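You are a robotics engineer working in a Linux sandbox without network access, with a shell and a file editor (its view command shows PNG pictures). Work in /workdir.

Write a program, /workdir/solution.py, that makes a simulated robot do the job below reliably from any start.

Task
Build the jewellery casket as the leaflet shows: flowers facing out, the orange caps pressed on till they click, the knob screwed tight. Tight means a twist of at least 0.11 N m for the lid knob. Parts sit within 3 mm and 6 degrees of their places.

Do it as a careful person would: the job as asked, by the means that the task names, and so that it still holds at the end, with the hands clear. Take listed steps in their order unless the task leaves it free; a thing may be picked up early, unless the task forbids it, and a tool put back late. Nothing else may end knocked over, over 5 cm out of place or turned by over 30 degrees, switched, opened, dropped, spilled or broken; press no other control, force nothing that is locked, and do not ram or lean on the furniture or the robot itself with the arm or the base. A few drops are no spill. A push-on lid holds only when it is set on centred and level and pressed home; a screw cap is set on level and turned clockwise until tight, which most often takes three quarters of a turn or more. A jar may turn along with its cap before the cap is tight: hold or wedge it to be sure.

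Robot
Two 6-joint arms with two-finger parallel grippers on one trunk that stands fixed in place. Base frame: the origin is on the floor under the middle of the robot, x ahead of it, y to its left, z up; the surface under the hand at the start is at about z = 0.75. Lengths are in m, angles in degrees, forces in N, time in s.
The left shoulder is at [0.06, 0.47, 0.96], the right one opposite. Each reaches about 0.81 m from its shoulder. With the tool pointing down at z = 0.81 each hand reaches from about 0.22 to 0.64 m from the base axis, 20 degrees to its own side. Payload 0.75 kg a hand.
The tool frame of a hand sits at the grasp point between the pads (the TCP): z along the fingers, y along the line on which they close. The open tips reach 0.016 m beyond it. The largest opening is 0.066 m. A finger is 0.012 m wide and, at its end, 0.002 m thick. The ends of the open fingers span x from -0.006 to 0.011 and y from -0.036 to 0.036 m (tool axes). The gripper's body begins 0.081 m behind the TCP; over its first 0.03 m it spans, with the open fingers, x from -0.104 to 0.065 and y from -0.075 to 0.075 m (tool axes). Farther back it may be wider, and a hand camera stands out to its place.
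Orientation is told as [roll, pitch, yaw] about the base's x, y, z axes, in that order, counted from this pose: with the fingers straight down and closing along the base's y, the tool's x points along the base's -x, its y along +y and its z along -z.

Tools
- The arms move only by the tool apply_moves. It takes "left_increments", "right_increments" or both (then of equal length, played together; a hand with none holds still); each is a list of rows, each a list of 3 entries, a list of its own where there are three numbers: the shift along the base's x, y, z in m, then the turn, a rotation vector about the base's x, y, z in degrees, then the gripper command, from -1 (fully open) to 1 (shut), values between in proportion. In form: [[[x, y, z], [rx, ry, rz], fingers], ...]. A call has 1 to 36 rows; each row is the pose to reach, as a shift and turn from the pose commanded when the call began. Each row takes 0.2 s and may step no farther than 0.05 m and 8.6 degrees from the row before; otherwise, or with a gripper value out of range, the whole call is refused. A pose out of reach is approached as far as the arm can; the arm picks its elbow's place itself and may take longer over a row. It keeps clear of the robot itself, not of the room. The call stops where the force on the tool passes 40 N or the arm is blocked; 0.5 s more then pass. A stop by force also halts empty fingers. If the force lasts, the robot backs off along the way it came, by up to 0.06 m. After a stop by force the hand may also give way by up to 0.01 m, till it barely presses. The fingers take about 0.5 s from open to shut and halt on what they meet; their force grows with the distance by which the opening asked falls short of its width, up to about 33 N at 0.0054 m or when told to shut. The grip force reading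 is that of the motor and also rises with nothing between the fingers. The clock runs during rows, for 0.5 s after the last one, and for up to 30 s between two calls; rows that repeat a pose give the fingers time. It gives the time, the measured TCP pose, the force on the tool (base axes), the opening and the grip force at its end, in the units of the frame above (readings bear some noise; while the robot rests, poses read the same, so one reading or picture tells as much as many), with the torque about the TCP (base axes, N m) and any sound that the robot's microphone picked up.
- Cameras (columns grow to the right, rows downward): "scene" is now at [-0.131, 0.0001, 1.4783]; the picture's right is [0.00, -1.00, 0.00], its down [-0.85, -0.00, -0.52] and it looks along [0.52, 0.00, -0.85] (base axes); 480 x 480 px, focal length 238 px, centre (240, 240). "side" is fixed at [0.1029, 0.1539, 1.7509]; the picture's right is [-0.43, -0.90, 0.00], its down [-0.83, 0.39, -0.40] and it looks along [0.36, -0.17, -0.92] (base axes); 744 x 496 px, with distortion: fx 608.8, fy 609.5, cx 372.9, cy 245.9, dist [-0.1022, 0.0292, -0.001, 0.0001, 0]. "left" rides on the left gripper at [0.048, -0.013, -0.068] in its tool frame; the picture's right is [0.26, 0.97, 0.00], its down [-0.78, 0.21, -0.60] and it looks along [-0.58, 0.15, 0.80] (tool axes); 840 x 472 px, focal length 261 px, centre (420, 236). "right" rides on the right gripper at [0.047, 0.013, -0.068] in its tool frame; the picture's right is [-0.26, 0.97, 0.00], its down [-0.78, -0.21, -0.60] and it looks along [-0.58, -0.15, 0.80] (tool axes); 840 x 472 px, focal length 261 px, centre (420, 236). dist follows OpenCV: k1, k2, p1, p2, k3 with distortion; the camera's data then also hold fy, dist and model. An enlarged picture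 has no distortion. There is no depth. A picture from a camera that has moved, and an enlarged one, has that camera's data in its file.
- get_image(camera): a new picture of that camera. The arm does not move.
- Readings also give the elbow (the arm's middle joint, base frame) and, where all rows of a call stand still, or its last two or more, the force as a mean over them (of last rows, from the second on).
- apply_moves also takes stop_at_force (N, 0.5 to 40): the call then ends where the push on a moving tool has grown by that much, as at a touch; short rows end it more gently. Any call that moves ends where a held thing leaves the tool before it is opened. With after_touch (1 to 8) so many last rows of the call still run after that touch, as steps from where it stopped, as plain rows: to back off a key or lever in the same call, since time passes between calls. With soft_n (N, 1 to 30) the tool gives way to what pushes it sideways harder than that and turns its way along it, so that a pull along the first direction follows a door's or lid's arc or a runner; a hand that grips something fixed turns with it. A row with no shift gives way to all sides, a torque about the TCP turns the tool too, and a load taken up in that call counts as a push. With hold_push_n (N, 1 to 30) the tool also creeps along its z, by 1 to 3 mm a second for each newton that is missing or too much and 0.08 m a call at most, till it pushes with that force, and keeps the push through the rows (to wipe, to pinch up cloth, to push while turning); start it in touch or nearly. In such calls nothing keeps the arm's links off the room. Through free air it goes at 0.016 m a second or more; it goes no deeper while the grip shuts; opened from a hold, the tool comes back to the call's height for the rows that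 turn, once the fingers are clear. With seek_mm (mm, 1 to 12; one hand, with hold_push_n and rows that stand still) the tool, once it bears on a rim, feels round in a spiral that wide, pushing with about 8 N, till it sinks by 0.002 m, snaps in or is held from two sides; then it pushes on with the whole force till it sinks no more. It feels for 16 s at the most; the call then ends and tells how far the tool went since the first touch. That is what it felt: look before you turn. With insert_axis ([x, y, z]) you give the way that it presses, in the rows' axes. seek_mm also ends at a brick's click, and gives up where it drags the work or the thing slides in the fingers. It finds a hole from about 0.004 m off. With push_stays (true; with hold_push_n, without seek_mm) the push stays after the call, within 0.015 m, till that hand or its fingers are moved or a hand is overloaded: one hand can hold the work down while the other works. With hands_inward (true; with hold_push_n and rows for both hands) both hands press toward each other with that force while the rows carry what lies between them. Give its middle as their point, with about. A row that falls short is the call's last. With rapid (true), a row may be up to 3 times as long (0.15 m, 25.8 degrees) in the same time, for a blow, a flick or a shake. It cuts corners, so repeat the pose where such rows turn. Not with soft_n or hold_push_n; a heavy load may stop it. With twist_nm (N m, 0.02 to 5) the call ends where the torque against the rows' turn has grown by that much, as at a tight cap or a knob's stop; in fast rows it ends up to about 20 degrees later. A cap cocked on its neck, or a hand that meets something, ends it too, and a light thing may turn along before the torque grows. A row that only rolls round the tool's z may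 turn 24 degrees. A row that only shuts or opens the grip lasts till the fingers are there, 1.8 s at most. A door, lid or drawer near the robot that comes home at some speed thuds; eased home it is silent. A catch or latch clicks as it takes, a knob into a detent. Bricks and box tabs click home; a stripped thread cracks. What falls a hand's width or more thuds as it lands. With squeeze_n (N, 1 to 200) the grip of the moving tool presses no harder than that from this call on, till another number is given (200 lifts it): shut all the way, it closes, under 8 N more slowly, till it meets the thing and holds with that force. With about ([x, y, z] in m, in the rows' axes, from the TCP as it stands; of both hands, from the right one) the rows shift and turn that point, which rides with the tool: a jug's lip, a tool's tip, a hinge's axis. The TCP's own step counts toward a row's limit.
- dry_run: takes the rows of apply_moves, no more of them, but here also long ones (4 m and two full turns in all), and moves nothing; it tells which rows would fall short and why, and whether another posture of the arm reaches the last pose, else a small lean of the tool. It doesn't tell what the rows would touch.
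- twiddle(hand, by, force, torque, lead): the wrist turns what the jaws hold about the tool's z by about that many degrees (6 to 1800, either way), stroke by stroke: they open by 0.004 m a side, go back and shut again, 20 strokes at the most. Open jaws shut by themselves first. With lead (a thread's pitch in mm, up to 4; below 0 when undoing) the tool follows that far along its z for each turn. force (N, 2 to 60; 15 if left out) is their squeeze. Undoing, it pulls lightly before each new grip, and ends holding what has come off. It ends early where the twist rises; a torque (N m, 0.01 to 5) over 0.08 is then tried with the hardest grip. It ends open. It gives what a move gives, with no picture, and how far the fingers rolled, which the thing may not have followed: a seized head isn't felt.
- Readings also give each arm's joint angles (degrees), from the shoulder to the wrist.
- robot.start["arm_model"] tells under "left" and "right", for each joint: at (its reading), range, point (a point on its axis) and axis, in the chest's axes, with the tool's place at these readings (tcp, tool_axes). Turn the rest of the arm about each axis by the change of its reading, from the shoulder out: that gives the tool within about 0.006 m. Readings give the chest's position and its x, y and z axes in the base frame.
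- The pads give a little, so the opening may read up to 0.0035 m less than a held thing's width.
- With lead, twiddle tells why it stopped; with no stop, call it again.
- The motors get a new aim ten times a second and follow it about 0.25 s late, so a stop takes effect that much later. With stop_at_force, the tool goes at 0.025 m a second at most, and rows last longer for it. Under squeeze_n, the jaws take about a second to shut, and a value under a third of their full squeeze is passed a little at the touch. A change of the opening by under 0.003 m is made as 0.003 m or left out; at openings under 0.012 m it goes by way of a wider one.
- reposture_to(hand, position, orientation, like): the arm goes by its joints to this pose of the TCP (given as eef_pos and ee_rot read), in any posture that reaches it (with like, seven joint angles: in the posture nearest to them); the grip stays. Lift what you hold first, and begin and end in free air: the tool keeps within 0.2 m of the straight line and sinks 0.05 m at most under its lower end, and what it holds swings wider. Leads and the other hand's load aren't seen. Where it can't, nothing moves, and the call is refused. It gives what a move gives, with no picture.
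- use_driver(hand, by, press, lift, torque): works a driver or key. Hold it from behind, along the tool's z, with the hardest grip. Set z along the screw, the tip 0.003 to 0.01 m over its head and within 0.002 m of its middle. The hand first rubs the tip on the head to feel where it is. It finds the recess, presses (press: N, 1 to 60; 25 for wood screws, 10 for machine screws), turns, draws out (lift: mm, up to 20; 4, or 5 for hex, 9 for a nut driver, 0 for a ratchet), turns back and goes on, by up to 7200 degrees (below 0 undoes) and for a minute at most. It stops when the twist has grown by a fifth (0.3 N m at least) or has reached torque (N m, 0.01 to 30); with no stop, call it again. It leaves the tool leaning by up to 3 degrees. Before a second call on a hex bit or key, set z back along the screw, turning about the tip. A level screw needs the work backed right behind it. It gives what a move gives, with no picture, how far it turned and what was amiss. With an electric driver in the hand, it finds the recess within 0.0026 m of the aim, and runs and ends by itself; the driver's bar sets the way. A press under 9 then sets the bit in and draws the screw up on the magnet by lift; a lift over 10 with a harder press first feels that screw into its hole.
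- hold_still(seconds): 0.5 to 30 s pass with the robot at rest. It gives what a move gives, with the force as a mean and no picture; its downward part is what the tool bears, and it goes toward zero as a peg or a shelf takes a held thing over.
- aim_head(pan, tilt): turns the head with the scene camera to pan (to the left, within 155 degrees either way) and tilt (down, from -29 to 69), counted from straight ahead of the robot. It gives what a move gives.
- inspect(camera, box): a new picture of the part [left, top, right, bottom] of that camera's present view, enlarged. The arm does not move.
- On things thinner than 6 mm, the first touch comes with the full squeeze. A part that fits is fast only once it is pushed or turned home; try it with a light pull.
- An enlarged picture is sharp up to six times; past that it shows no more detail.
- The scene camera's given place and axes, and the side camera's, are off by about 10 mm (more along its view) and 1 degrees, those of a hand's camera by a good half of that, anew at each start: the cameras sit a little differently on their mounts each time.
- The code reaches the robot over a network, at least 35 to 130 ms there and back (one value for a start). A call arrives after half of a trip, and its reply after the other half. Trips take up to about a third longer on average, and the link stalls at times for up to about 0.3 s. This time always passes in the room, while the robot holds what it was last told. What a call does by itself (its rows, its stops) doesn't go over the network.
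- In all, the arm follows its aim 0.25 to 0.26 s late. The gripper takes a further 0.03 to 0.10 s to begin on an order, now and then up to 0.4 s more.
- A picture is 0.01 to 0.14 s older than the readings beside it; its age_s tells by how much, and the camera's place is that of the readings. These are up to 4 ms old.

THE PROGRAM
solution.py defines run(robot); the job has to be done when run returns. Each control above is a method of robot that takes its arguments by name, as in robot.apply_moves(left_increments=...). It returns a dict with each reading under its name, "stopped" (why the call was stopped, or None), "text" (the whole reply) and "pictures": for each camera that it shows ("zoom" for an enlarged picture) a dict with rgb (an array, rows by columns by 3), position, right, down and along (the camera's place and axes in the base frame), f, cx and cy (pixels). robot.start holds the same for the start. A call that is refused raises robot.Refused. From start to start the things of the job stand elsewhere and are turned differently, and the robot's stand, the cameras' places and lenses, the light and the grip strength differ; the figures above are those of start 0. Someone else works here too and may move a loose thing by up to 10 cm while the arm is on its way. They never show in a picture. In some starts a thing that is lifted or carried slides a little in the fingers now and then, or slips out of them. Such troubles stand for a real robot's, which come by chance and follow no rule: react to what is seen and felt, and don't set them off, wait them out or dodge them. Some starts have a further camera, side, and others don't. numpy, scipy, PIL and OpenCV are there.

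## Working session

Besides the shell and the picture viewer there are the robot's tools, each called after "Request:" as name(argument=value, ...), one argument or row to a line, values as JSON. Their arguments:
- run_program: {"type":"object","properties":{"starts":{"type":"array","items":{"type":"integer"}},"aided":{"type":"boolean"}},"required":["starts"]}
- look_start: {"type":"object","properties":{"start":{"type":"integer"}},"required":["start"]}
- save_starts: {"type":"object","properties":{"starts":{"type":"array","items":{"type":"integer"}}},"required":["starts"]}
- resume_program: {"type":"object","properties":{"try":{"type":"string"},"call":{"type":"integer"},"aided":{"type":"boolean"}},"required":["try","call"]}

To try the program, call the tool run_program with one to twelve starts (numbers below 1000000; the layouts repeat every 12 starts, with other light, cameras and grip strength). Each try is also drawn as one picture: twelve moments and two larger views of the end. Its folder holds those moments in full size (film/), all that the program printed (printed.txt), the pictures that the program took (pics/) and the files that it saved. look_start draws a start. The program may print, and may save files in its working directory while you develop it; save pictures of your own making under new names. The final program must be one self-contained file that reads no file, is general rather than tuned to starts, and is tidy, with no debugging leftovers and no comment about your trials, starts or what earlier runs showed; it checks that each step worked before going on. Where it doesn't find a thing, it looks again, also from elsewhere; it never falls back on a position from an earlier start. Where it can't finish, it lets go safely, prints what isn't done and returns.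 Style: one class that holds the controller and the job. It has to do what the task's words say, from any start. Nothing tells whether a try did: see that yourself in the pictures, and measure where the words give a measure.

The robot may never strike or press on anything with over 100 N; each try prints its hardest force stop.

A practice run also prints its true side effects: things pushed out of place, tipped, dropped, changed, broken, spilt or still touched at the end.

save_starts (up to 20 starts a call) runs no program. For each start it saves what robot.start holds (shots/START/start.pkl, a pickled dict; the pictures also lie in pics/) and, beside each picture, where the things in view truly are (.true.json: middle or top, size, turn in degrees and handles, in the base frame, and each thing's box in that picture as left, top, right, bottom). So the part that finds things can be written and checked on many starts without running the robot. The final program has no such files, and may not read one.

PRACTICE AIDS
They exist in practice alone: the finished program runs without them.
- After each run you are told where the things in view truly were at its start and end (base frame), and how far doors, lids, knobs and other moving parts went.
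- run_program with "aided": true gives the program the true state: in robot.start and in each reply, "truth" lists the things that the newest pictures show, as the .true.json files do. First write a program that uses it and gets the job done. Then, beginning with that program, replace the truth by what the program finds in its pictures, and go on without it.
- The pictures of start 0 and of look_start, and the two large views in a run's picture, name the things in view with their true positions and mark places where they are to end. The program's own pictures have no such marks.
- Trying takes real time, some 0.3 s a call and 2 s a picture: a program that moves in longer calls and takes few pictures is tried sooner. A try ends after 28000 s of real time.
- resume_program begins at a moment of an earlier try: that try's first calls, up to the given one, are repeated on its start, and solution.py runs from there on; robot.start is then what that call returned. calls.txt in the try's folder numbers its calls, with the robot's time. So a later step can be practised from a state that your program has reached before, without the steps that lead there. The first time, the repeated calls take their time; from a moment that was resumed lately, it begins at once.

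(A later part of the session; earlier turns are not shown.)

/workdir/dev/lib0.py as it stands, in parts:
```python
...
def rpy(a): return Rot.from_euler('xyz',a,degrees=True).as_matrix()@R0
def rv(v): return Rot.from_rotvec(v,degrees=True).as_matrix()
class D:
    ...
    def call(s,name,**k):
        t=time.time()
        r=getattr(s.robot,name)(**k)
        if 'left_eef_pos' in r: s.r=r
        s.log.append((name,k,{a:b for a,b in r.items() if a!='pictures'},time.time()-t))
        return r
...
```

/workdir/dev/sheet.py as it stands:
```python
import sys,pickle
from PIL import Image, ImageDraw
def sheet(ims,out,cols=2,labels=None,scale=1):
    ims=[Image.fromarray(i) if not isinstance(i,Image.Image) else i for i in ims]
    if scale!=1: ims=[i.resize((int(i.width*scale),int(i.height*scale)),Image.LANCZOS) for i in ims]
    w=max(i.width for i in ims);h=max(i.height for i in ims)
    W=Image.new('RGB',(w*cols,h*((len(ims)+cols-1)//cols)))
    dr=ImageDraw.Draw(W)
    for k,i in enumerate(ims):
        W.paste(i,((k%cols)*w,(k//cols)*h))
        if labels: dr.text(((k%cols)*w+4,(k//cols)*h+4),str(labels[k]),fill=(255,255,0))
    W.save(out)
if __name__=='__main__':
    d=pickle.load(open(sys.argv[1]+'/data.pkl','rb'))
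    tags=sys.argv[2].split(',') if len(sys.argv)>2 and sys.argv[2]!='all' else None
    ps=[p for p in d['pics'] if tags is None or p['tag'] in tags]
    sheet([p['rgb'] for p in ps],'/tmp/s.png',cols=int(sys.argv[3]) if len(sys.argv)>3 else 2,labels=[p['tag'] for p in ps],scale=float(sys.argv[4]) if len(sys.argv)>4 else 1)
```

Request:
run_program(
  starts=[5],
  aided=true,
)

```text
start 5: the program ran to its end; ended at 53 s after 64 calls; force stops 0; side effects: none; picture: runs/004_start5/film.png
truly, at the start (base frame, m): long painted panel middle [0.506, 0.325, 0.783], turned -90.0 degrees; long painted panel middle [0.451, 0.325, 0.783], turned -90.0 degrees; short painted panel middle [0.506, -0.075, 0.783], turned -90.0 degrees; short painted panel middle [0.446, -0.075, 0.783], turned -90.0 degrees; long divider middle [0.396, 0.325, 0.779], turned -90.0 degrees; short divider middle [0.506, -0.2, 0.779], turned -90.0 degrees; short divider middle [0.446, -0.2, 0.779], turned -90.0 degrees; painted lid middle [0.308, 0.304, 0.78], turned -105.0 degrees; corner cap middle [0.301, -0.224, 0.767], turned 123.0 degrees; corner cap middle [0.398, -0.124, 0.767], turned 71.0 degrees; corner cap middle [0.334, 0.013, 0.767], turned -95.0 degrees; corner cap middle [0.357, -0.025, 0.767], turned 34.0 degrees; lid knob middle [0.348, -0.088, 0.769], turned -174.0 degrees; grey project board middle [0.391, 0.1, 0.759], turned -90.0 degrees; casket frame middle [0.436, 0.1, 0.792], turned -90.0 degrees; casket leaflet middle [0.64, 0.13, 0.874], turned -90.0 degrees
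truly, at the end (base frame, m): long painted panel middle [0.506, 0.325, 0.783], turned -90.0 degrees; long painted panel middle [0.451, 0.325, 0.783], turned -90.0 degrees; short painted panel middle [0.506, -0.075, 0.783], turned -90.0 degrees; short painted panel middle [0.446, -0.075, 0.783], turned -90.0 degrees; long divider middle [0.396, 0.325, 0.779], turned -90.0 degrees; short divider middle [0.506, -0.2, 0.779], turned -90.0 degrees; short divider middle [0.446, -0.2, 0.779], turned -90.0 degrees; painted lid middle [0.308, 0.304, 0.78], turned -105.0 degrees; corner cap middle [0.301, -0.224, 0.767], turned 123.0 degrees; corner cap middle [0.398, -0.124, 0.767], turned 71.0 degrees; corner cap middle [0.334, 0.013, 0.767], turned -95.0 degrees; corner cap middle [0.357, -0.025, 0.767], turned 34.0 degrees; lid knob middle [0.348, -0.088, 0.769], turned -174.0 degrees; casket frame middle [0.436, 0.1, 0.792], turned -90.0 degrees; grey project board middle [0.391, 0.1, 0.759], turned -90.0 degrees; casket leaflet middle [0.64, 0.13, 0.874], turned -90.0 degrees
```

```bash
cd /workdir; cat runs/004*/log.txt; python3 dev/sheet.py runs/004_start5 all 3 0.75
```

```text
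go 5.3 [432.3 103.  889.3] [-0.1, 0.1, 0.1] [44.5, 37.9, 0.0, 65.8, 0.2, 76.3, 44.5] [-5.2, 5.5, 0.4] None
hold 6.9 [432.6 102.8 889.4] [-0.2, 0.1, 0.1] [44.5, 38.0, 0.0, 65.7, 0.2, 76.3, 44.5] [-4.5, 4.5, 0.5] None
hold 8.4 [432.9 102.6 889.3] [-0.2, 0.1, 0.1] [44.5, 38.0, 0.0, 65.7, 0.2, 76.3, 44.5] [-5.0, 5.3, 0.3] None
hold 10.0 [433.1 102.5 889.3] [-0.2, 0.0, 0.1] [44.5, 38.0, 0.0, 65.6, 0.2, 76.3, 44.5] [-4.3, 3.0, 1.1] None
zero 10.8 [433.2 102.5 889.3] [-0.2, 0.0, 0.1] [44.5, 38.0, 0.0, 65.6, 0.2, 76.3, 44.5] [-4.8, 3.8, -0.4] None
zero 11.5 [433.3 102.5 889.3] [-0.3, 0.0, 0.1] [44.5, 38.0, 0.0, 65.6, 0.2, 76.2, 44.5] [-4.9, 3.5, 0.6] None
+x 12.3 [433.8 102.7 889.3] [-0.3, 0.0, 0.1] [44.4, 38.0, 0.0, 65.6, 0.2, 76.2, 44.4] [-6.8, 5.9, -0.3] None
+x 13.1 [434.5 102.6 889.3] [-0.3, 0.0, 0.1] [44.4, 38.1, 0.0, 65.4, 0.2, 76.2, 44.4] [-5.5, 5.9, -0.3] None
+x 13.8 [435.3 102.3 889.6] [-0.4, -0.1, 0.1] [44.3, 38.2, 0.0, 65.2, 0.2, 76.2, 44.3] [-7.0, 5.4, 0.3] None
+x 14.6 [436.4 102.  889.9] [-0.4, -0.1, 0.1] [44.3, 38.4, 0.0, 64.8, 0.2, 76.4, 44.3] [-5.8, 6.0, -0.1] None
-x 15.3 [436.5 102.  890. ] [-0.4, -0.2, 0.1] [44.2, 38.4, 0.0, 64.8, 0.2, 76.4, 44.3] [-6.3, 5.8, -1.0] None
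-x 16.1 [436.6 101.9 889.9] [-0.4, -0.2, 0.1] [44.2, 38.4, 0.0, 64.8, 0.2, 76.4, 44.3] [-2.5, 2.7, 0.4] None
-x 16.9 [435.9 102.6 888.7] [-0.3, 0.0, 0.1] [44.3, 38.4, 0.0, 65.0, 0.2, 76.4, 44.3] [2.9, -2.7, 2.8] None
-x 17.6 [435.5 103.1 887.7] [-0.2, 0.1, 0.1] [44.3, 38.4, 0.0, 65.2, 0.3, 76.3, 44.3] [3.3, -2.6, 1.0] None
-x 18.4 [434.3 102.7 886.5] [-0.1, 0.2, 0.1] [44.4, 38.4, 0.0, 65.4, 0.3, 76.2, 44.3] [3.2, -1.9, 1.0] None
-x 19.1 [434.1 102.7 886.2] [-0.1, 0.2, 0.1] [44.4, 38.4, 0.0, 65.4, 0.3, 76.2, 44.3] [2.0, -2.2, 0.7] None
+x 19.9 [434.  102.7 886.1] [-0.1, 0.2, 0.1] [44.4, 38.4, 0.0, 65.5, 0.3, 76.2, 44.3] [3.5, -1.2, 1.1] None
+x 20.7 [433.9 102.7 886. ] [-0.1, 0.2, 0.1] [44.4, 38.4, 0.0, 65.5, 0.3, 76.2, 44.3] [-2.9, 2.4, 0.2] None
+y 21.4 [433.9 102.7 886. ] [-0.1, 0.2, 0.1] [44.4, 38.4, 0.0, 65.5, 0.3, 76.2, 44.3] [1.2, -1.9, 0.8] None
+y 22.2 [433.7 103.2 885.2] [-0.1, 0.2, 0.1] [44.4, 38.5, 0.0, 65.6, 0.3, 76.1, 44.3] [3.4, -3.9, 1.0] None
+y 22.9 [432.9 104.5 883.1] [0.1, 0.4, 0.1] [44.3, 38.5, 0.0, 66.0, 0.3, 75.9, 44.3] [2.9, -3.3, 0.8] None
+y 23.7 [433.2 105.  883. ] [0.1, 0.4, 0.1] [44.3, 38.4, 0.0, 66.1, 0.3, 75.9, 44.3] [5.3, -3.8, 1.2] None
-y 24.5 [433.4 105.2 882.9] [0.1, 0.4, 0.1] [44.3, 38.4, 0.0, 66.1, 0.3, 75.9, 44.3] [3.3, -4.7, 1.9] None
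-y 25.2 [433.4 105.3 882.9] [0.1, 0.4, 0.1] [44.3, 38.4, 0.0, 66.1, 0.3, 75.9, 44.3] [-3.2, 3.4, -0.9] None
-y 26.0 [433.5 105.2 883. ] [0.1, 0.4, 0.1] [44.3, 38.4, 0.0, 66.1, 0.3, 75.9, 44.3] [-2.0, 3.5, -1.9] None
-y 26.8 [433.6 104.6 884. ] [0.1, 0.4, 0.1] [44.3, 38.4, 0.0, 65.9, 0.3, 76.0, 44.3] [-4.6, 3.8, -1.7] None
-y 27.5 [433.8 103.9 884.6] [0.0, 0.3, 0.1] [44.3, 38.4, 0.0, 65.8, 0.3, 76.0, 44.3] [-4.1, 5.0, -1.1] None
-y 28.3 [433.9 102.7 885.9] [-0.1, 0.2, 0.1] [44.4, 38.4, 0.0, 65.5, 0.3, 76.2, 44.4] [-5.3, 4.9, 0.0] None
+y 29.1 [433.5 102.2 886. ] [-0.1, 0.2, 0.1] [44.5, 38.5, 0.0, 65.4, 0.3, 76.2, 44.4] [-3.5, 4.4, -1.0] None
+y 29.9 [433.6 102.2 886. ] [-0.1, 0.2, 0.1] [44.5, 38.5, 0.0, 65.4, 0.3, 76.2, 44.4] [-0.6, 0.7, 1.1] None
+z 30.7 [433.5 102.2 886. ] [-0.1, 0.2, 0.1] [44.5, 38.5, 0.0, 65.4, 0.3, 76.2, 44.4] [-0.9, 1.1, -0.4] None
+z 31.4 [433.5 102.2 886. ] [-0.1, 0.2, 0.1] [44.5, 38.5, 0.0, 65.4, 0.3, 76.2, 44.4] [-1.1, 1.1, -0.8] None
+z 32.2 [433.2 102.6 886. ] [0.0, 0.3, 0.1] [44.4, 38.5, 0.0, 65.4, 0.3, 76.3, 44.4] [-1.9, 2.0, -0.9] None
+z 32.9 [433.  103.1 886.4] [0.1, 0.4, 0.1] [44.4, 38.5, 0.0, 65.4, 0.3, 76.5, 44.4] [-3.5, 3.7, -0.4] None
-z 33.7 [433.1 103.  886.7] [0.1, 0.4, 0.1] [44.4, 38.5, 0.0, 65.3, 0.3, 76.6, 44.4] [-3.1, 2.7, -1.0] None
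-z 34.5 [433.2 102.9 886.8] [0.0, 0.4, 0.1] [44.4, 38.5, 0.0, 65.3, 0.3, 76.6, 44.4] [-1.2, 1.7, 0.0] None
-z 35.2 [433.3 102.9 886.8] [0.0, 0.4, 0.1] [44.4, 38.5, 0.0, 65.3, 0.3, 76.6, 44.4] [-1.6, 1.8, 0.2] None
-z 36.0 [433.7 102.4 886.7] [0.0, 0.3, 0.1] [44.4, 38.5, 0.0, 65.3, 0.3, 76.5, 44.4] [-0.9, 0.9, 0.6] None
-z 36.7 [434.2 101.9 886.3] [-0.2, 0.1, 0.1] [44.4, 38.5, 0.0, 65.3, 0.3, 76.2, 44.4] [1.5, -2.0, 1.5] None
-z 37.5 [434.1 102.  886.2] [-0.2, 0.2, 0.1] [44.4, 38.5, 0.0, 65.4, 0.3, 76.2, 44.4] [0.1, -0.1, 0.4] None
+z 38.3 [433.8 102.1 886.1] [-0.2, 0.2, 0.1] [44.4, 38.5, 0.0, 65.4, 0.3, 76.2, 44.4] [0.2, -0.3, 0.7] None
+z 39.0 [433.8 102.1 886. ] [-0.2, 0.2, 0.1] [44.4, 38.5, 0.0, 65.4, 0.3, 76.2, 44.4] [-1.4, 1.0, -0.4] None
hold 40.6 [433.8 102.1 886. ] [-0.2, 0.2, 0.1] [44.4, 38.5, 0.0, 65.4, 0.3, 76.2, 44.4] [-0.5, 0.7, 0.8] None
hold 42.1 [433.8 102.2 886. ] [-0.2, 0.2, 0.1] [44.4, 38.5, 0.0, 65.4, 0.3, 76.2, 44.4] [-1.9, 0.1, -0.8] None
view 43.7 [433.  161.  846.7] [0.8, 1.3, -0.1] [39.5, 34.3, 0.0, 80.9, 0.3, 66.3, 39.2] [5.7, -5.4, -1.1] None
view 45.4 [508.1 157.8 872.1] [-1.1, -1.4, 0.0] [34.8, 42.9, 0.0, 60.1, 0.1, 75.3, 34.7] [-7.5, 5.1, -1.0] None
view 47.6 [437.4  42.3 857.1] [0.1, -0.1, 0.0] [48.6, 52.1, 0.0, 45.7, -0.2, 82.3, 48.7] [3.2, -2.2, 2.0] None
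view 51.3 [462.7 189.4 843.8] [1.3, -2.1, 89.4] [35.3, 36.2, 0.0, 78.0, -1.0, 68.0, 125.1] [4.4, -4.1, -1.3] None
view 53.1 [398.2 191.9 863. ] [-0.2, -0.2, 90.3] [39.5, 24.0, 0.0, 95.3, -0.2, 60.6, 129.9] [5.2, -4.6, -0.9] None
```

View /tmp/s.png

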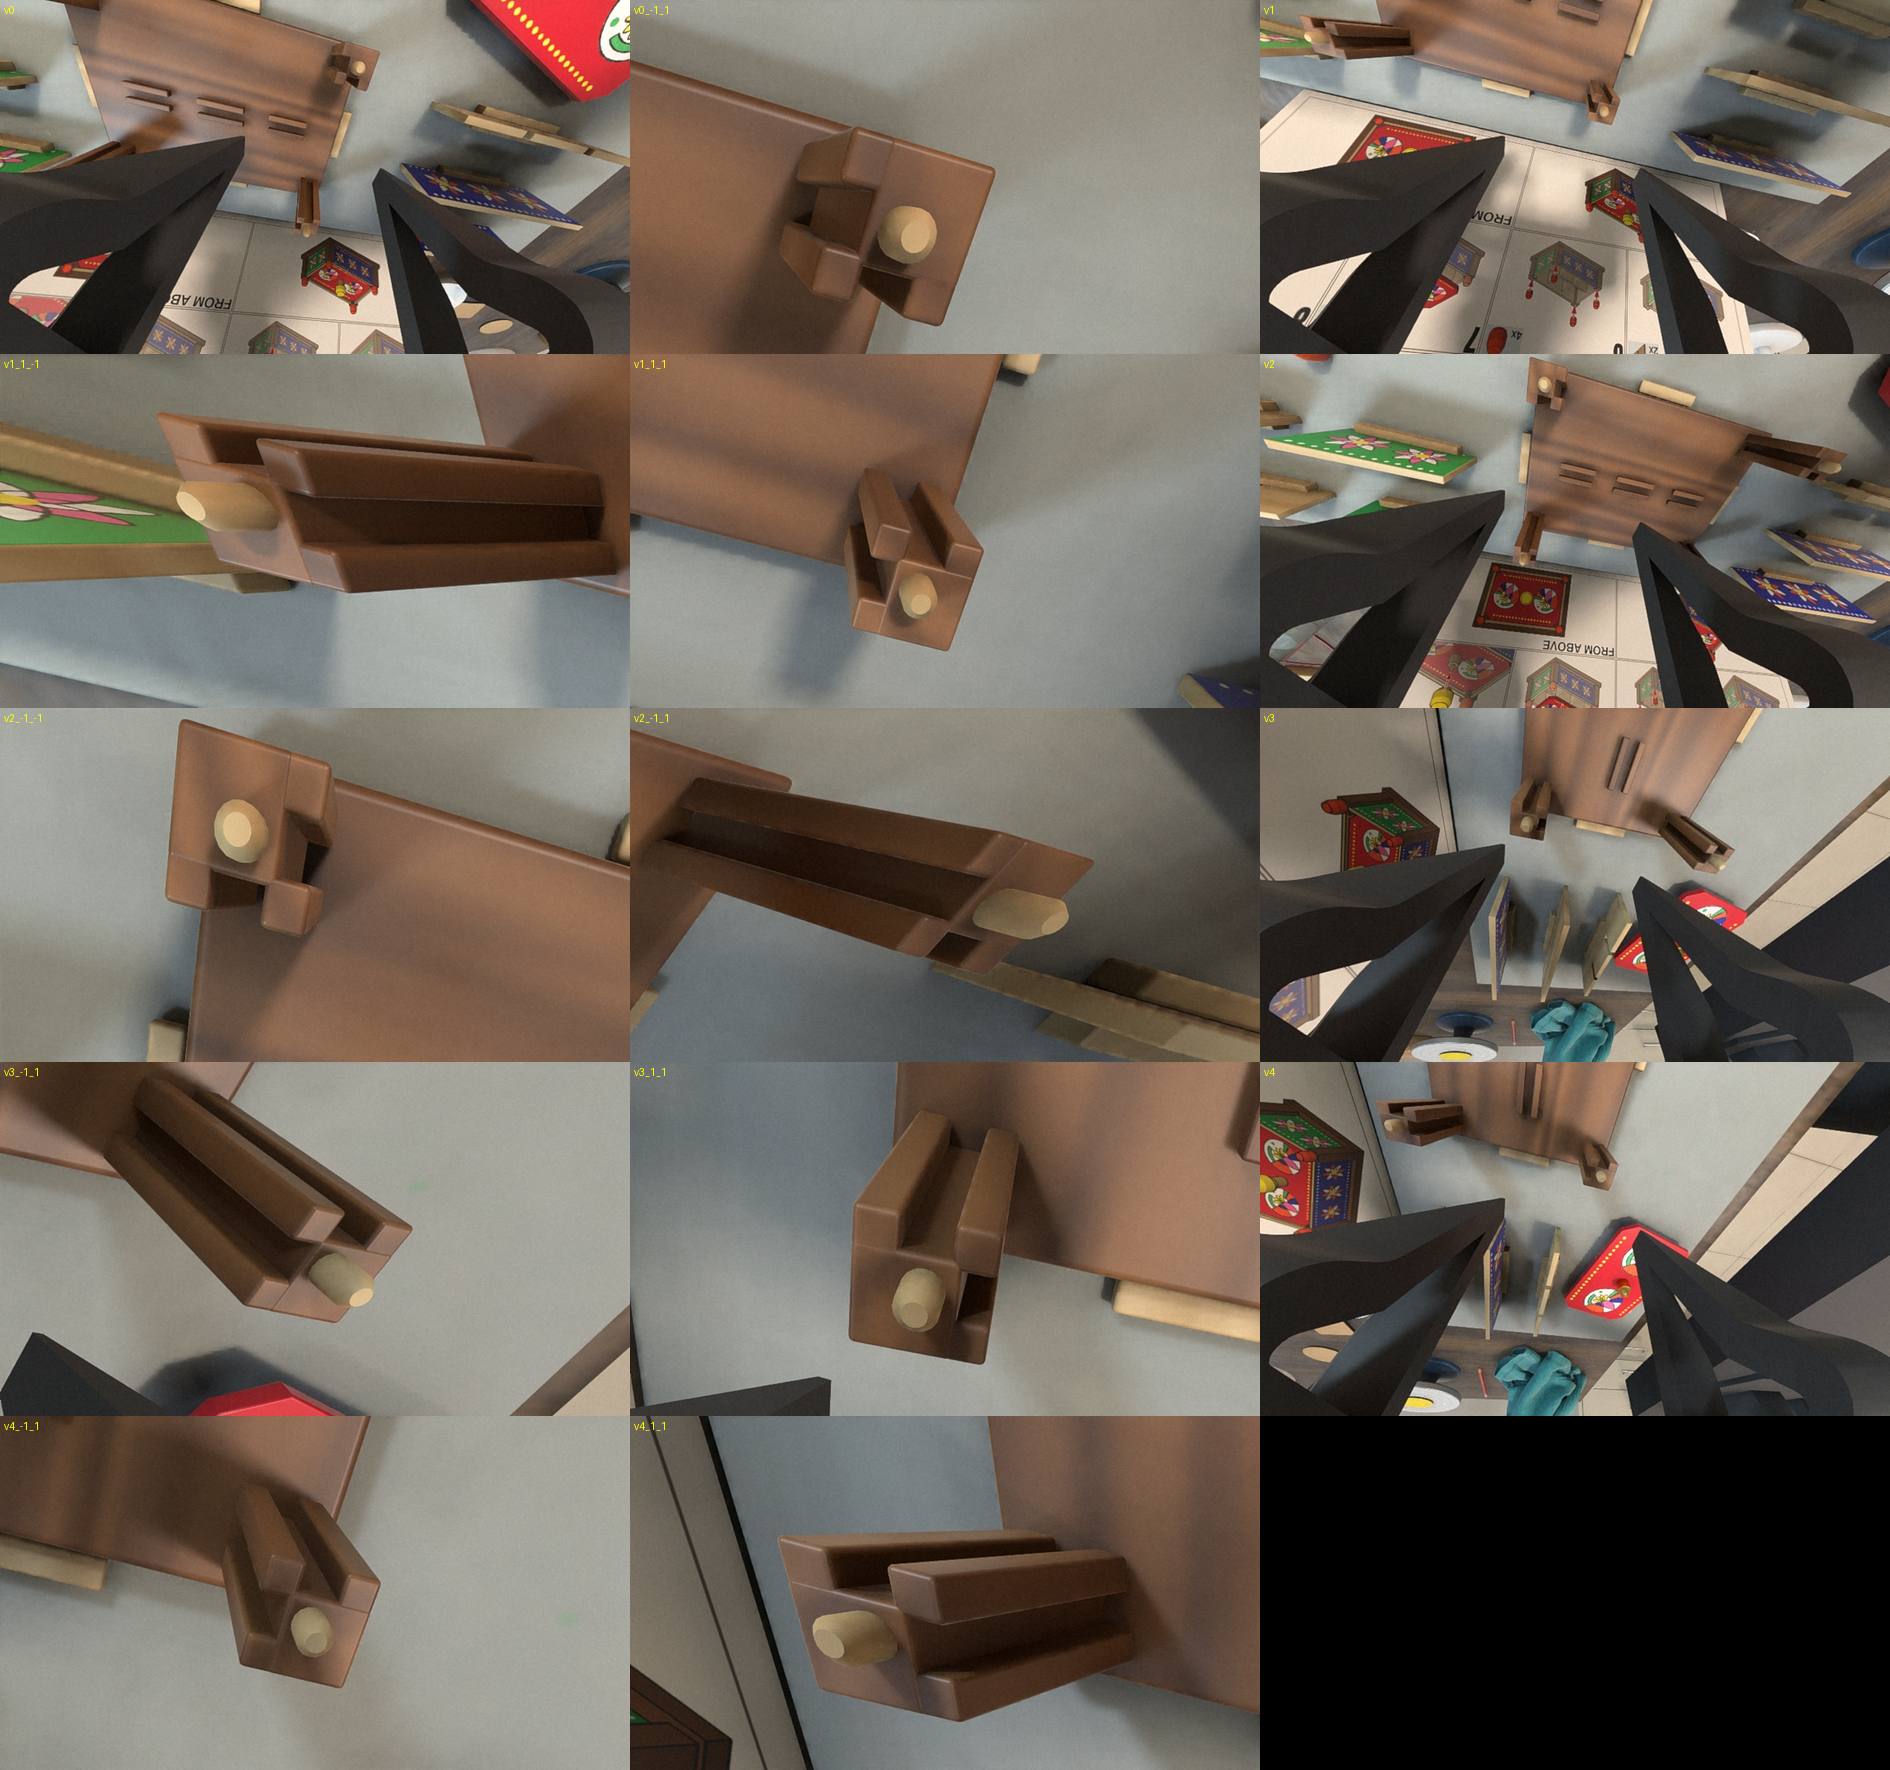

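```bash
cd /workdir
cat > dev/kin0.py <<'EOF'
import numpy as np, pickle
from scipy.spatial.transform import Rotation as Rot
from lib0 import *
IDX=[0,1,3,4,5,6]
class Kin:
    def __init__(s,start,h):
        m=start['arm_model'][h]
        s.at=np.array(m['at'])[IDX]; s.pt=np.array(m['point'])[IDX]+start['chest position']; ax=np.array(m['axis'])[IDX]
        s.ax=ax/np.linalg.norm(ax,axis=1)[:,None]; s.tcp=np.array(m['tcp'])+start['chest position']
        s.R=Rot.from_matrix(np.array(m['tool_axes']).T).as_matrix(); s.rng=np.array(m['range'])[IDX]
    def fk(s,q,jac=False):
        R=np.eye(3);t=np.zeros(3);A=[];P=[]
        for j in range(6):
            A.append(R@s.ax[j]);P.append(R@s.pt[j]+t)
            Rj=rv(s.ax[j]*(q[j]-s.at[j]))
            t=t+R@(s.pt[j]-Rj@s.pt[j]);R=R@Rj
        p=R@s.tcp+t
        if not jac: return p,R@s.R
        A=np.array(A);P=np.array(P)
        return p,R@s.R,np.vstack([np.cross(A,p-P).T*np.pi/180,A.T]),P
    def ik(s,p,R,q):
        q=np.array(q,float)
        for i in range(30):
            p0,Rc,J,P=s.fk(q,True)
            e=np.r_[p-p0,Rot.from_matrix(R@Rc.T).as_rotvec(degrees=True)]
            dq=np.linalg.solve(J,e); q+=dq*min(1,15/np.abs(dq).max())
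            if np.abs(dq).max()<1e-5: break
        return q
EOF
cd dev; python3 -c "
from kin0 import *
np.set_printoptions(precision=4,suppress=True,linewidth=200)
st=pickle.load(open('../shots/5/start.pkl','rb'))
for h in ('left','right'):
    k=Kin(st,h); p,R,J,P=k.fk(np.zeros(6),True); print(h,p,'\n',R,'\n',P,'\n',J[3:].T)
k=Kin(st,'left')
d=pickle.load(open('../runs/004_start5/data.pkl','rb'))
for l in d['log'][-25:]:
    r=l[2]
    if 'left_eef_pos' in r:
        q=np.array(r['left_joint angles'])[IDX]; p,R,J,P=k.fk(q,True)
        print((p-r['left_eef_pos'])*1000,Rot.from_matrix(R@rpy(r['left_ee_rot']).T).as_rotvec(degrees=True),(P[2]-r['left_elbow'])*1000)
print(d['log'][-1][2].keys()); print(d['log'][5][2]['text'])
"
```

```text
left [0.1194 0.47   1.7596] 
 [[ 1.      0.0009 -0.0008]
 [-0.0009  1.      0.0001]
 [ 0.0008 -0.0001  1.    ]] 
 [[0.06   0.47   0.9117]
 [0.06   0.47   0.9598]
 [0.1196 0.47   1.2598]
 [0.1195 0.47   1.4598]
 [0.1195 0.47   1.5597]
 [0.1195 0.47   1.6646]] 
 [[ 0.      0.     -1.    ]
 [-0.      1.      0.    ]
 [-0.      1.     -0.    ]
 [-0.0001 -0.     -1.    ]
 [ 0.0001  1.     -0.    ]
 [-0.     -0.0001 -1.    ]]
right [ 0.1196 -0.47    1.7596] 
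 [[ 1.     -0.0009 -0.0008]
 [ 0.0009  1.     -0.    ]
 [ 0.0008  0.      1.    ]] 
 [[ 0.06   -0.47    0.9118]
 [ 0.06   -0.47    0.9598]
 [ 0.1196 -0.4699  1.2598]
 [ 0.1195 -0.47    1.4598]
 [ 0.1196 -0.47    1.5598]
 [ 0.1197 -0.4701  1.6645]] 
 [[ 0.      0.      1.    ]
 [-0.0001  1.      0.    ]
 [-0.0001  1.     -0.    ]
 [ 0.0001 -0.      1.    ]
 [-0.0001  1.     -0.    ]
 [ 0.     -0.      1.    ]]
[ 0.048   0.2689 -0.1153] [-0.0085  0.0614  0.0235] [-0.2455 -0.3447 -0.6268]
[-0.1906  0.5005 -0.5235] [0.0617 0.0328 0.0235] [-0.2455 -0.3447 -0.6268]
[ 0.1094  0.4005 -0.4235] [0.0617 0.0328 0.0235] [-0.2455 -0.3447 -0.6268]
[ 0.1094  0.4005 -0.3235] [0.0617 0.0328 0.0235] [-0.2455 -0.3447 -0.6268]
[ 0.1094  0.4005 -0.3235] [0.0617 0.0328 0.0235] [-0.2455 -0.3447 -0.6268]
[ 0.1094  0.3005 -0.3235] [0.0617 0.0328 0.0235] [-0.2455 -0.3447 -0.6268]
[ 0.312   0.0911 -0.0638] [-0.0614 -0.0094 -0.0134] [0.4341 0.1026 0.1331]
[ 0.1934  0.2725 -0.2385] [ 0.0496  0.0159 -0.0096] [ 0.7318  0.5886 -0.0124]
[ 0.2495  0.4825 -0.4865] [ 0.1055 -0.0255  0.1244] [-0.2368 -0.1765  0.0584]
[ 0.0234 -0.5198  0.3473] [-0.0409 -0.0198  0.0362] [-0.2538 -0.0239 -0.221 ]
[ 0.4274 -0.1989  0.0579] [-0.0848  0.014   0.0557] [ 0.1622 -0.1958 -0.495 ]
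dict_keys(['stopped', 'text', '4.00 times; it has an f, cx and cy of its own', 'truth'])
clock: 10.8
left_eef_pos: [0.4332, 0.1025, 0.8893]
left_ee_rot: [-0.2, 0.0, 0.1]
left_ft_force: [-4.8, 3.8, -0.4]
left_mean force: [-4.11, 3.7, 0.35]
left_moment: [0.1, 0.09, 0.0]
left_finger_gap: 0.066
left_grasp_force: 0.1
left_joint angles: [44.5, 38.0, 0.0, 65.6, 0.2, 76.3, 44.5]
left_elbow: [0.225, 0.308, 1.1599]
right_eef_pos: [0.2482, -0.3511, 1.0038]
right_ee_rot: [0.4, 0.5, 0.0]
right_ft_force: [1.4, 1.8, 1.2]
right_mean force: [1.93, 2.0, 1.0]
right_moment: [-0.08, 0.12, -0.01]
right_finger_gap: 0.066
right_grasp_force: 0.0
right_joint angles: [31.8, -24.8, 0.0, 125.1, 0.6, 79.9, 31.6]
right_elbow: [-0.0009, -0.5079, 1.257]
left joints allow a turn about the tool's z of: [220.0, -130.0]
chest position: [-0.0, 0.0, 0.9598]
chest axes: [[1.0, 0.0, 0.0], [0.0, 1.0, 0.0], [0.0, 0.0, 1.0]]
head pan, tilt: [1.5, 55.4]
```

```bash
cd /workdir; cat >> dev/kin0.py <<'EOF'
def precise_q(k,r,h):
    from scipy.optimize import least_squares
    q0=np.array(r[h+'_joint angles'])[IDX]
    def res(q):
        p,R,J,P=k.fk(q,True)
        return np.r_[(q-q0)/0.1,(p-r[h+'_eef_pos'])/1e-4,(P[2]-r[h+'_elbow'])/1e-4,Rot.from_matrix(R@rpy(r[h+'_ee_rot']).T).as_rotvec(degrees=True)/0.1]
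    return least_squares(res,q0,diff_step=1e-4).x
class KinX(Kin):
    def __init__(s,start,h):
        sg=1 if h=='left' else -1
        s.at=np.zeros(6); o=np.array([0.06,0.47*sg,0.0])+start['chest position']
        s.pt=o+np.array([[0,0,0],[0,0,0],[0.05955,0,0.3],[0.05955,0,0.5],[0.05955,0,0.6],[0.05955,0,0.7]])
        s.ax=np.array([[0,0,-sg],[0,1,0],[0,1,0],[0,0,-sg],[0,1,0],[0,0,-sg]],float)
        s.tcp=o+[0.05955,0,0.7998]; s.R=np.eye(3); s.rng=np.array(start['arm_model'][h]['range'])[IDX]
def torpy(R): return Rot.from_matrix(R@R0).as_euler('xyz',degrees=True).tolist()
EOF
cat > solution.py <<'EOF'
import sys, os
sys.path.insert(0,'/workdir/dev')
from kin0 import *
def run(robot):
    d=D(robot); rng=np.random.default_rng(0)
    K={h:KinX(robot.start,h) for h in ('left','right')}
    rec=[]
    for poses in ([([0.40,0.25,0.9],[0,0,90]),([0.30,-0.3,0.9],[0,0,0])],[([0.50,0.12,0.88],[-10,0,90]),([0.5,-0.12,0.88],[30,0,-90])]):
        qc={};base={};cur={}
        for h,(p,o) in zip(('left','right'),poses):
            R=rv([o[0],0,0])@rpy([0,0,o[2]])
            r=d.call('reposture_to',hand=h,position=p,orientation=torpy(R)); d.p(r['text'])
            qc[h]=K[h].ik(np.array(p),R,np.array(r[h+'_joint angles'])[IDX]); base[h]=qc[h].copy(); cur[h]=(np.array(p),R)
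        for i in range(45):
            n=int(rng.choice([1,1,2,4])); kw={}
            for h in K:
                step=rng.choice([0,0.1,0.2,0.3,0.5,0.8],6)*np.sign(rng.normal(size=6)-0.4*(qc[h]-base[h]))*(i%5!=0)
                qc[h]=qc[h]+step
                p,R=K[h].fk(qc[h])
                kw[h+'_increments']=[[(p-cur[h][0]).tolist(),Rot.from_matrix(R@cur[h][1].T).as_rotvec(degrees=True).tolist(),-1]]*n
                cur[h]=(p,R)
            r=d.call('apply_moves',**kw)
            rec.append(dict(n=n,clock=r['clock'],qc={h:qc[h].copy() for h in K},r={a:b for a,b in r.items() if a not in('pictures','truth')}))
    pickle.dump((rec,{a:b for a,b in robot.start.items() if a!='pictures'}),open('rec.pkl','wb'))
EOF
```

```text
(no output)
```

Request:
run_program(
  starts=[5,9],
  aided=true,
)

```text
start 5: the program ran to its end; ended at 98 s after 94 calls; force stops 0; side effects: none; picture: runs/005_start5/film.png
truly, at the start (base frame, m): long painted panel middle [0.506, 0.325, 0.783], turned -90.0 degrees; long painted panel middle [0.451, 0.325, 0.783], turned -90.0 degrees; short painted panel middle [0.506, -0.075, 0.783], turned -90.0 degrees; short painted panel middle [0.446, -0.075, 0.783], turned -90.0 degrees; long divider middle [0.396, 0.325, 0.779], turned -90.0 degrees; short divider middle [0.506, -0.2, 0.779], turned -90.0 degrees; short divider middle [0.446, -0.2, 0.779], turned -90.0 degrees; painted lid middle [0.308, 0.304, 0.78], turned -105.0 degrees; corner cap middle [0.301, -0.224, 0.767], turned 123.0 degrees; corner cap middle [0.398, -0.124, 0.767], turned 71.0 degrees; corner cap middle [0.334, 0.013, 0.767], turned -95.0 degrees; corner cap middle [0.357, -0.025, 0.767], turned 34.0 degrees; lid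 knob middle [0.348, -0.088, 0.769], turned -174.0 degrees; grey project board middle [0.391, 0.1, 0.759], turned -90.0 degrees; casket frame middle [0.436, 0.1, 0.792], turned -90.0 degrees; casket leaflet middle [0.64, 0.13, 0.874], turned -90.0 degrees
truly, at the end (base frame, m): long painted panel middle [0.506, 0.325, 0.783], turned -90.0 degrees; long painted panel middle [0.451, 0.325, 0.783], turned -90.0 degrees; short painted panel middle [0.506, -0.075, 0.783], turned -90.0 degrees; short painted panel middle [0.446, -0.075, 0.783], turned -90.0 degrees; long divider middle [0.396, 0.325, 0.779], turned -90.0 degrees; short divider middle [0.506, -0.2, 0.779], turned -90.0 degrees; short divider middle [0.446, -0.2, 0.779], turned -90.0 degrees; painted lid middle [0.308, 0.304, 0.78], turned -105.0 degrees; corner cap middle [0.301, -0.224, 0.767], turned 123.0 degrees; corner cap middle [0.398, -0.124, 0.767], turned 71.0 degrees; corner cap middle [0.334, 0.013, 0.767], turned -95.0 degrees; corner cap middle [0.357, -0.025, 0.767], turned 34.0 degrees; lid knob middle [0.348, -0.088, 0.769], turned -174.0 degrees; casket frame middle [0.436, 0.1, 0.792], turned -90.0 degrees; grey project board middle [0.391, 0.1, 0.759], turned -90.0 degrees; casket leaflet middle [0.64, 0.13, 0.874], turned -90.0 degrees

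start 9: the program ran to its end; ended at 104 s after 94 calls; force stops 0; side effects: none; picture: runs/005_start9/film.png
truly, at the start (base frame, m): long painted panel middle [0.606, 0.225, 0.783], turned -90.0 degrees; long painted panel middle [0.551, 0.225, 0.783], turned -90.0 degrees; short painted panel middle [0.606, -0.175, 0.783], turned -90.0 degrees; short painted panel middle [0.546, -0.175, 0.783], turned -90.0 degrees; long divider middle [0.496, 0.225, 0.779], turned -90.0 degrees; short divider middle [0.606, -0.3, 0.779], turned -90.0 degrees; short divider middle [0.546, -0.3, 0.779], turned -90.0 degrees; painted lid middle [0.398, 0.302, 0.777], turned -167.0 degrees; corner cap middle [0.35, -0.167, 0.767], turned -118.0 degrees; corner cap middle [0.665, -0.251, 0.758], turned -80.0 degrees; corner cap middle [0.492, -0.345, 0.767], turned -94.0 degrees; corner cap middle [0.415, -0.402, 0.759], turned -93.0 degrees; lid knob middle [0.359, -0.121, 0.769], turned 90.0 degrees; grey project board middle [0.491, 0.0, 0.759], turned -90.0 degrees; casket frame middle [0.536, 0.0, 0.792], turned -90.0 degrees; cotton bud middle [0.685, -0.36, 0.752], turned 70.0 degrees
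truly, at the end (base frame, m): long painted panel middle [0.606, 0.225, 0.783], turned -90.0 degrees; long painted panel middle [0.551, 0.225, 0.783], turned -90.0 degrees; short painted panel middle [0.606, -0.175, 0.783], turned -90.0 degrees; short painted panel middle [0.546, -0.175, 0.783], turned -90.0 degrees; long divider middle [0.496, 0.225, 0.779], turned -90.0 degrees; short divider middle [0.606, -0.3, 0.779], turned -90.0 degrees; short divider middle [0.546, -0.3, 0.779], turned -90.0 degrees; painted lid middle [0.398, 0.302, 0.777], turned -167.0 degrees; corner cap middle [0.35, -0.167, 0.767], turned -118.0 degrees; corner cap middle [0.665, -0.251, 0.758], turned -80.0 degrees; corner cap middle [0.492, -0.345, 0.767], turned -94.0 degrees; lid knob middle [0.359, -0.121, 0.769], turned 90.0 degrees; grey project board middle [0.491, 0.0, 0.759], turned -90.0 degrees; casket frame middle [0.536, 0.0, 0.792], turned -90.0 degrees; casket leaflet middle [0.74, 0.03, 0.874], turned -90.0 degrees; blue paint jar lid middle [0.725, -0.275, 0.785], turned -80.0 degrees
```

```bash
cd /workdir; ls -la runs/00[56]*/rec.pkl; cd dev; python3 -c "import matplotlib; print(matplotlib.__version__)"; pip list 2>/dev/null
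```

```text
-rw-r--r-- 1 agent agent 205772 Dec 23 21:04 runs/005_start5/rec.pkl
-rw-r--r-- 1 agent agent 205962 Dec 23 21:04 runs/005_start9/rec.pklTraceback (most recent call last):
  File "<string>", line 1, in <module>
    import matplotlib; print(matplotlib.__version__)
    ^^^^^^^^^^^^^^^^^
ModuleNotFoundError: No module named 'matplotlib'
```

```bash
cd /workdir; ls -la --time-style=full-iso runs/005*/rec.pkl runs/005*/solution.py; cd dev; cat > sysid.py <<'EOF'
from kin0 import *
np.set_printoptions(precision=2,suppress=True,linewidth=200)
out={}
for run in ('005_start5','005_start9'):
    rec,st=pickle.load(open(f'../runs/{run}/rec.pkl','rb'))
    for h in ('left','right'):
        k=KinX(st,h)
        Q=np.array([precise_q(k,x['r'],h) for x in rec]); C=np.array([x['qc'][h] for x in rec]); T=np.array([x['clock'] for x in rec])
        out[run,h]=(Q,C,T,np.array([x['n'] for x in rec]))
pickle.dump(out,open('/tmp/sysid.pkl','wb'))
Q,C,T,N=out['005_start5','left']
for i in range(1,30): print(N[i],round(T[i]-T[i-1],2),'dc',C[i]-C[i-1],'dq',Q[i]-Q[i-1],'e',C[i]-Q[i])
for key,(Q,C,T,N) in out.items():
    for sl in (slice(0,45),slice(45,90)):
        E=(C-Q)[sl]; print(key,'min',E.min(0),'max',E.max(0))
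EOF
python3 sysid.py
```

```text
-rw-r--r-- 1 agent agent 205772 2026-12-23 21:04:52.541851654 +0000 runs/005_start5/rec.pkl
-rw-r--r-- 1 agent agent   1401 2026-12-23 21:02:36.546926156 +0000 runs/005_start5/solution.py
-rw-r--r-- 1 agent agent 205962 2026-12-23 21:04:54.342211967 +0000 runs/005_start9/rec.pkl
-rw-r--r-- 1 agent agent   1401 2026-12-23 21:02:35.339856218 +0000 runs/005_start9/solution.py
4 1.3 dc [-0.2  0.2  0.2  0.   0.   0. ] dq [-0.28 -0.06  0.06  0.2   0.03 -0.04] e [-0.06 -1.37 -0.17 -0.17  0.13  0.11]
2 1.0 dc [ 0.8  0.   0.8  0.3 -0.2  0.5] dq [0.48 0.06 0.39 0.19 0.09 0.45] e [ 0.26 -1.43  0.24 -0.06 -0.15  0.15]
4 1.3 dc [-0.8 -0.2 -0.8  0.5 -0.5  0.1] dq [-0.42 -0.08  0.08  0.4  -0.44  0.04] e [-0.12 -1.55 -0.64  0.04 -0.21  0.22]
1 0.8 dc [-0.2  0.  -0.2  0.8  0.3 -0.2] dq [-0.17 -0.01 -0.13  0.59 -0.04 -0.13] e [-0.14 -1.54 -0.71  0.25  0.13  0.15]
2 1.0 dc [0. 0. 0. 0. 0. 0.] dq [-0.   -0.   -0.06 -0.    0.04  0.  ] e [-0.14 -1.54 -0.65  0.25  0.08  0.15]
2 1.2 dc [ 0.   0.8 -0.5  0.1  0.   0. ] dq [-0.14 -0.05 -0.35  0.39 -0.05  0.09] e [-0.   -0.7  -0.79 -0.03  0.13  0.05]
2 1.0 dc [ 0.8  0.3  0.5 -0.5  0.   0.3] dq [ 0.66  0.15 -0.16 -0.4   0.09  0.22] e [ 0.14 -0.55 -0.14 -0.13  0.04  0.13]
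4 1.4 dc [-0.5  0.   0.   0.   0.2  0. ] dq [-0.12 -0.01 -0.   -0.3   0.08  0.21] e [-0.24 -0.54 -0.14  0.17  0.16 -0.08]
1 0.7 dc [ 0.3  0.8  0.  -0.3  0.3  0.2] dq [-0.03  0.45  0.08  0.03  0.36  0.03] e [ 0.08 -0.19 -0.22 -0.16  0.11  0.09]
2 1.0 dc [0. 0. 0. 0. 0. 0.] dq [ 0.01  0.08 -0.05 -0.03  0.1   0.01] e [ 0.08 -0.27 -0.17 -0.13  0.    0.07]
4 1.4 dc [-0.8 -0.3 -0.8 -0.8  0.   0. ] dq [-0.54  0.04 -0.53 -0.97  0.25  0.11] e [-0.18 -0.6  -0.44  0.04 -0.25 -0.03]
2 0.9 dc [-0.3  0.8  0.2  0.   0.  -0.1] dq [-0.38  0.39  0.15  0.15 -0.32 -0.17] e [-0.1  -0.2  -0.39 -0.11  0.08  0.04]
4 1.4 dc [ 0.8 -0.5  0.2  0.3 -0.5  0.3] dq [ 0.52 -0.02  0.03  0.19 -0.56  0.36] e [ 0.18 -0.67 -0.21 -0.    0.13 -0.02]
2 0.9 dc [-0.5 -0.5 -0.1 -0.2  0.2 -0.5] dq [-0.12 -0.    0.02 -0.3   0.09 -0.54] e [-0.21 -1.17 -0.34  0.1   0.25  0.01]
4 1.4 dc [0. 0. 0. 0. 0. 0.] dq [-0.01 -0.   -0.02 -0.02  0.02 -0.  ] e [-0.2  -1.17 -0.32  0.12  0.23  0.02]
1 0.7 dc [-0.5  0.3  0.8  0.3  0.3 -0.2] dq [-0.36 -0.01  0.43  0.19  0.2  -0.07] e [-0.34 -0.86  0.05  0.22  0.32 -0.11]
1 0.9 dc [ 0.  -0.3 -0.1  0.2  0.3 -0.8] dq [-0.12 -0.01  0.07  0.31  0.22 -0.93] e [-0.22 -1.16 -0.12  0.12  0.41  0.02]
2 1.0 dc [ 0.1 -0.5 -0.3  0.2  0.   0. ] dq [ 0.02 -0.    0.01  0.06  0.39  0.  ] e [-0.13 -1.66 -0.43  0.26  0.01  0.02]
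4 1.3 dc [-0.1  0.2 -0.1 -0.1  0.8  0.5] dq [-0.25 -0.05  0.01  0.4   0.26 -0.12] e [ 0.02 -1.4  -0.54 -0.24  0.55  0.63]
1 0.8 dc [0. 0. 0. 0. 0. 0.] dq [-0.01 -0.   -0.02 -0.02  0.02 -0.  ] e [ 0.03 -1.4  -0.52 -0.22  0.53  0.64]
4 1.4 dc [ 0.  -0.1 -0.3 -0.5  0.8  0. ] dq [ 0.02 -0.01 -0.33 -0.54  1.37  0.51] e [ 0.01 -1.49 -0.5  -0.18 -0.04  0.13]
2 0.9 dc [ 0.3 -0.5  0.8 -0.2 -0.8 -0.1] dq [ 0.22  0.09 -0.1  -0.48 -0.23  0.11] e [ 0.09 -2.08  0.4   0.1  -0.61 -0.08]
2 1.0 dc [ 0.5  0.5 -0.5  0.3 -0.3  0.2] dq [ 0.57 -0.02  0.13  0.09 -0.69 -0.04] e [ 0.02 -1.56 -0.24  0.31 -0.22  0.16]
1 0.7 dc [-0.5 -0.1  0.2 -0.2 -0.3  0.3] dq [-0.26 -0.15  0.17  0.11 -0.24  0.35] e [-0.22 -1.51 -0.2   0.   -0.27  0.11]
4 1.4 dc [0. 0. 0. 0. 0. 0.] dq [-0.   -0.01 -0.01 -0.03  0.    0.01] e [-0.21 -1.5  -0.2   0.03 -0.27  0.11]
2 1.0 dc [ 0.1 -0.1 -0.3 -0.8 -0.3  0.3] dq [-0.03 -0.01 -0.04 -0.59 -0.4   0.02] e [-0.08 -1.59 -0.46 -0.17 -0.17  0.39]
1 0.7 dc [ 0.  -0.3  0.   0.3  0.8 -0.5] dq [ 0.   -0.01 -0.02 -0.01  0.23  0.  ] e [-0.08 -1.89 -0.44  0.13  0.4  -0.11]
2 1.0 dc [-0.5 -0.3  0.2 -0.1 -0.8 -0.8] dq [-0.36 -0.11 -0.01 -0.05 -0.39 -0.77] e [-0.23 -2.08 -0.23  0.08 -0.01 -0.14]
4 1.3 dc [-0.1  0.5 -0.5 -0.3 -0.8  0.8] dq [-0.32 -0.07 -0.2  -0.01 -0.63  0.08] e [-0.   -1.51 -0.54 -0.21 -0.18  0.58]
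('005_start5', 'left') min [-0.34 -2.14 -0.79 -0.53 -0.61 -0.14] max [ 0.29 -0.19  0.4   0.31  0.55  0.64]
('005_start5', 'left') min [-0.23 -2.1  -0.77 -0.21 -0.91 -0.39] max [ 0.27 -0.32  0.3   0.42  0.58  0.51]
('005_start5', 'right') min [-0.34 -1.53 -0.81 -0.31 -0.53 -0.44] max [ 0.28 -0.    0.29  0.3   0.51  0.72]
('005_start5', 'right') min [-0.27 -2.79 -1.01 -0.41 -0.51 -0.21] max [ 0.29 -0.3   0.14  0.49  0.72  0.77]
('005_start9', 'left') min [-0.31 -2.31 -0.75 -0.33 -0.38 -0.44] max [ 0.24 -0.19  0.42  0.25  0.41  0.46]
('005_start9', 'left') min [-0.24 -1.88 -1.3  -0.37 -0.57 -0.32] max [ 0.28 -0.05  0.25  0.45  0.7   0.47]
('005_start9', 'right') min [-0.27 -1.86 -0.85 -0.37 -0.79 -0.4 ] max [0.36 0.26 0.55 0.25 0.51 0.71]
('005_start9', 'right') min [-0.22 -2.94 -1.15 -0.38 -0.4  -0.35] max [ 0.32 -0.08  0.36  0.48  0.67  0.62]
```

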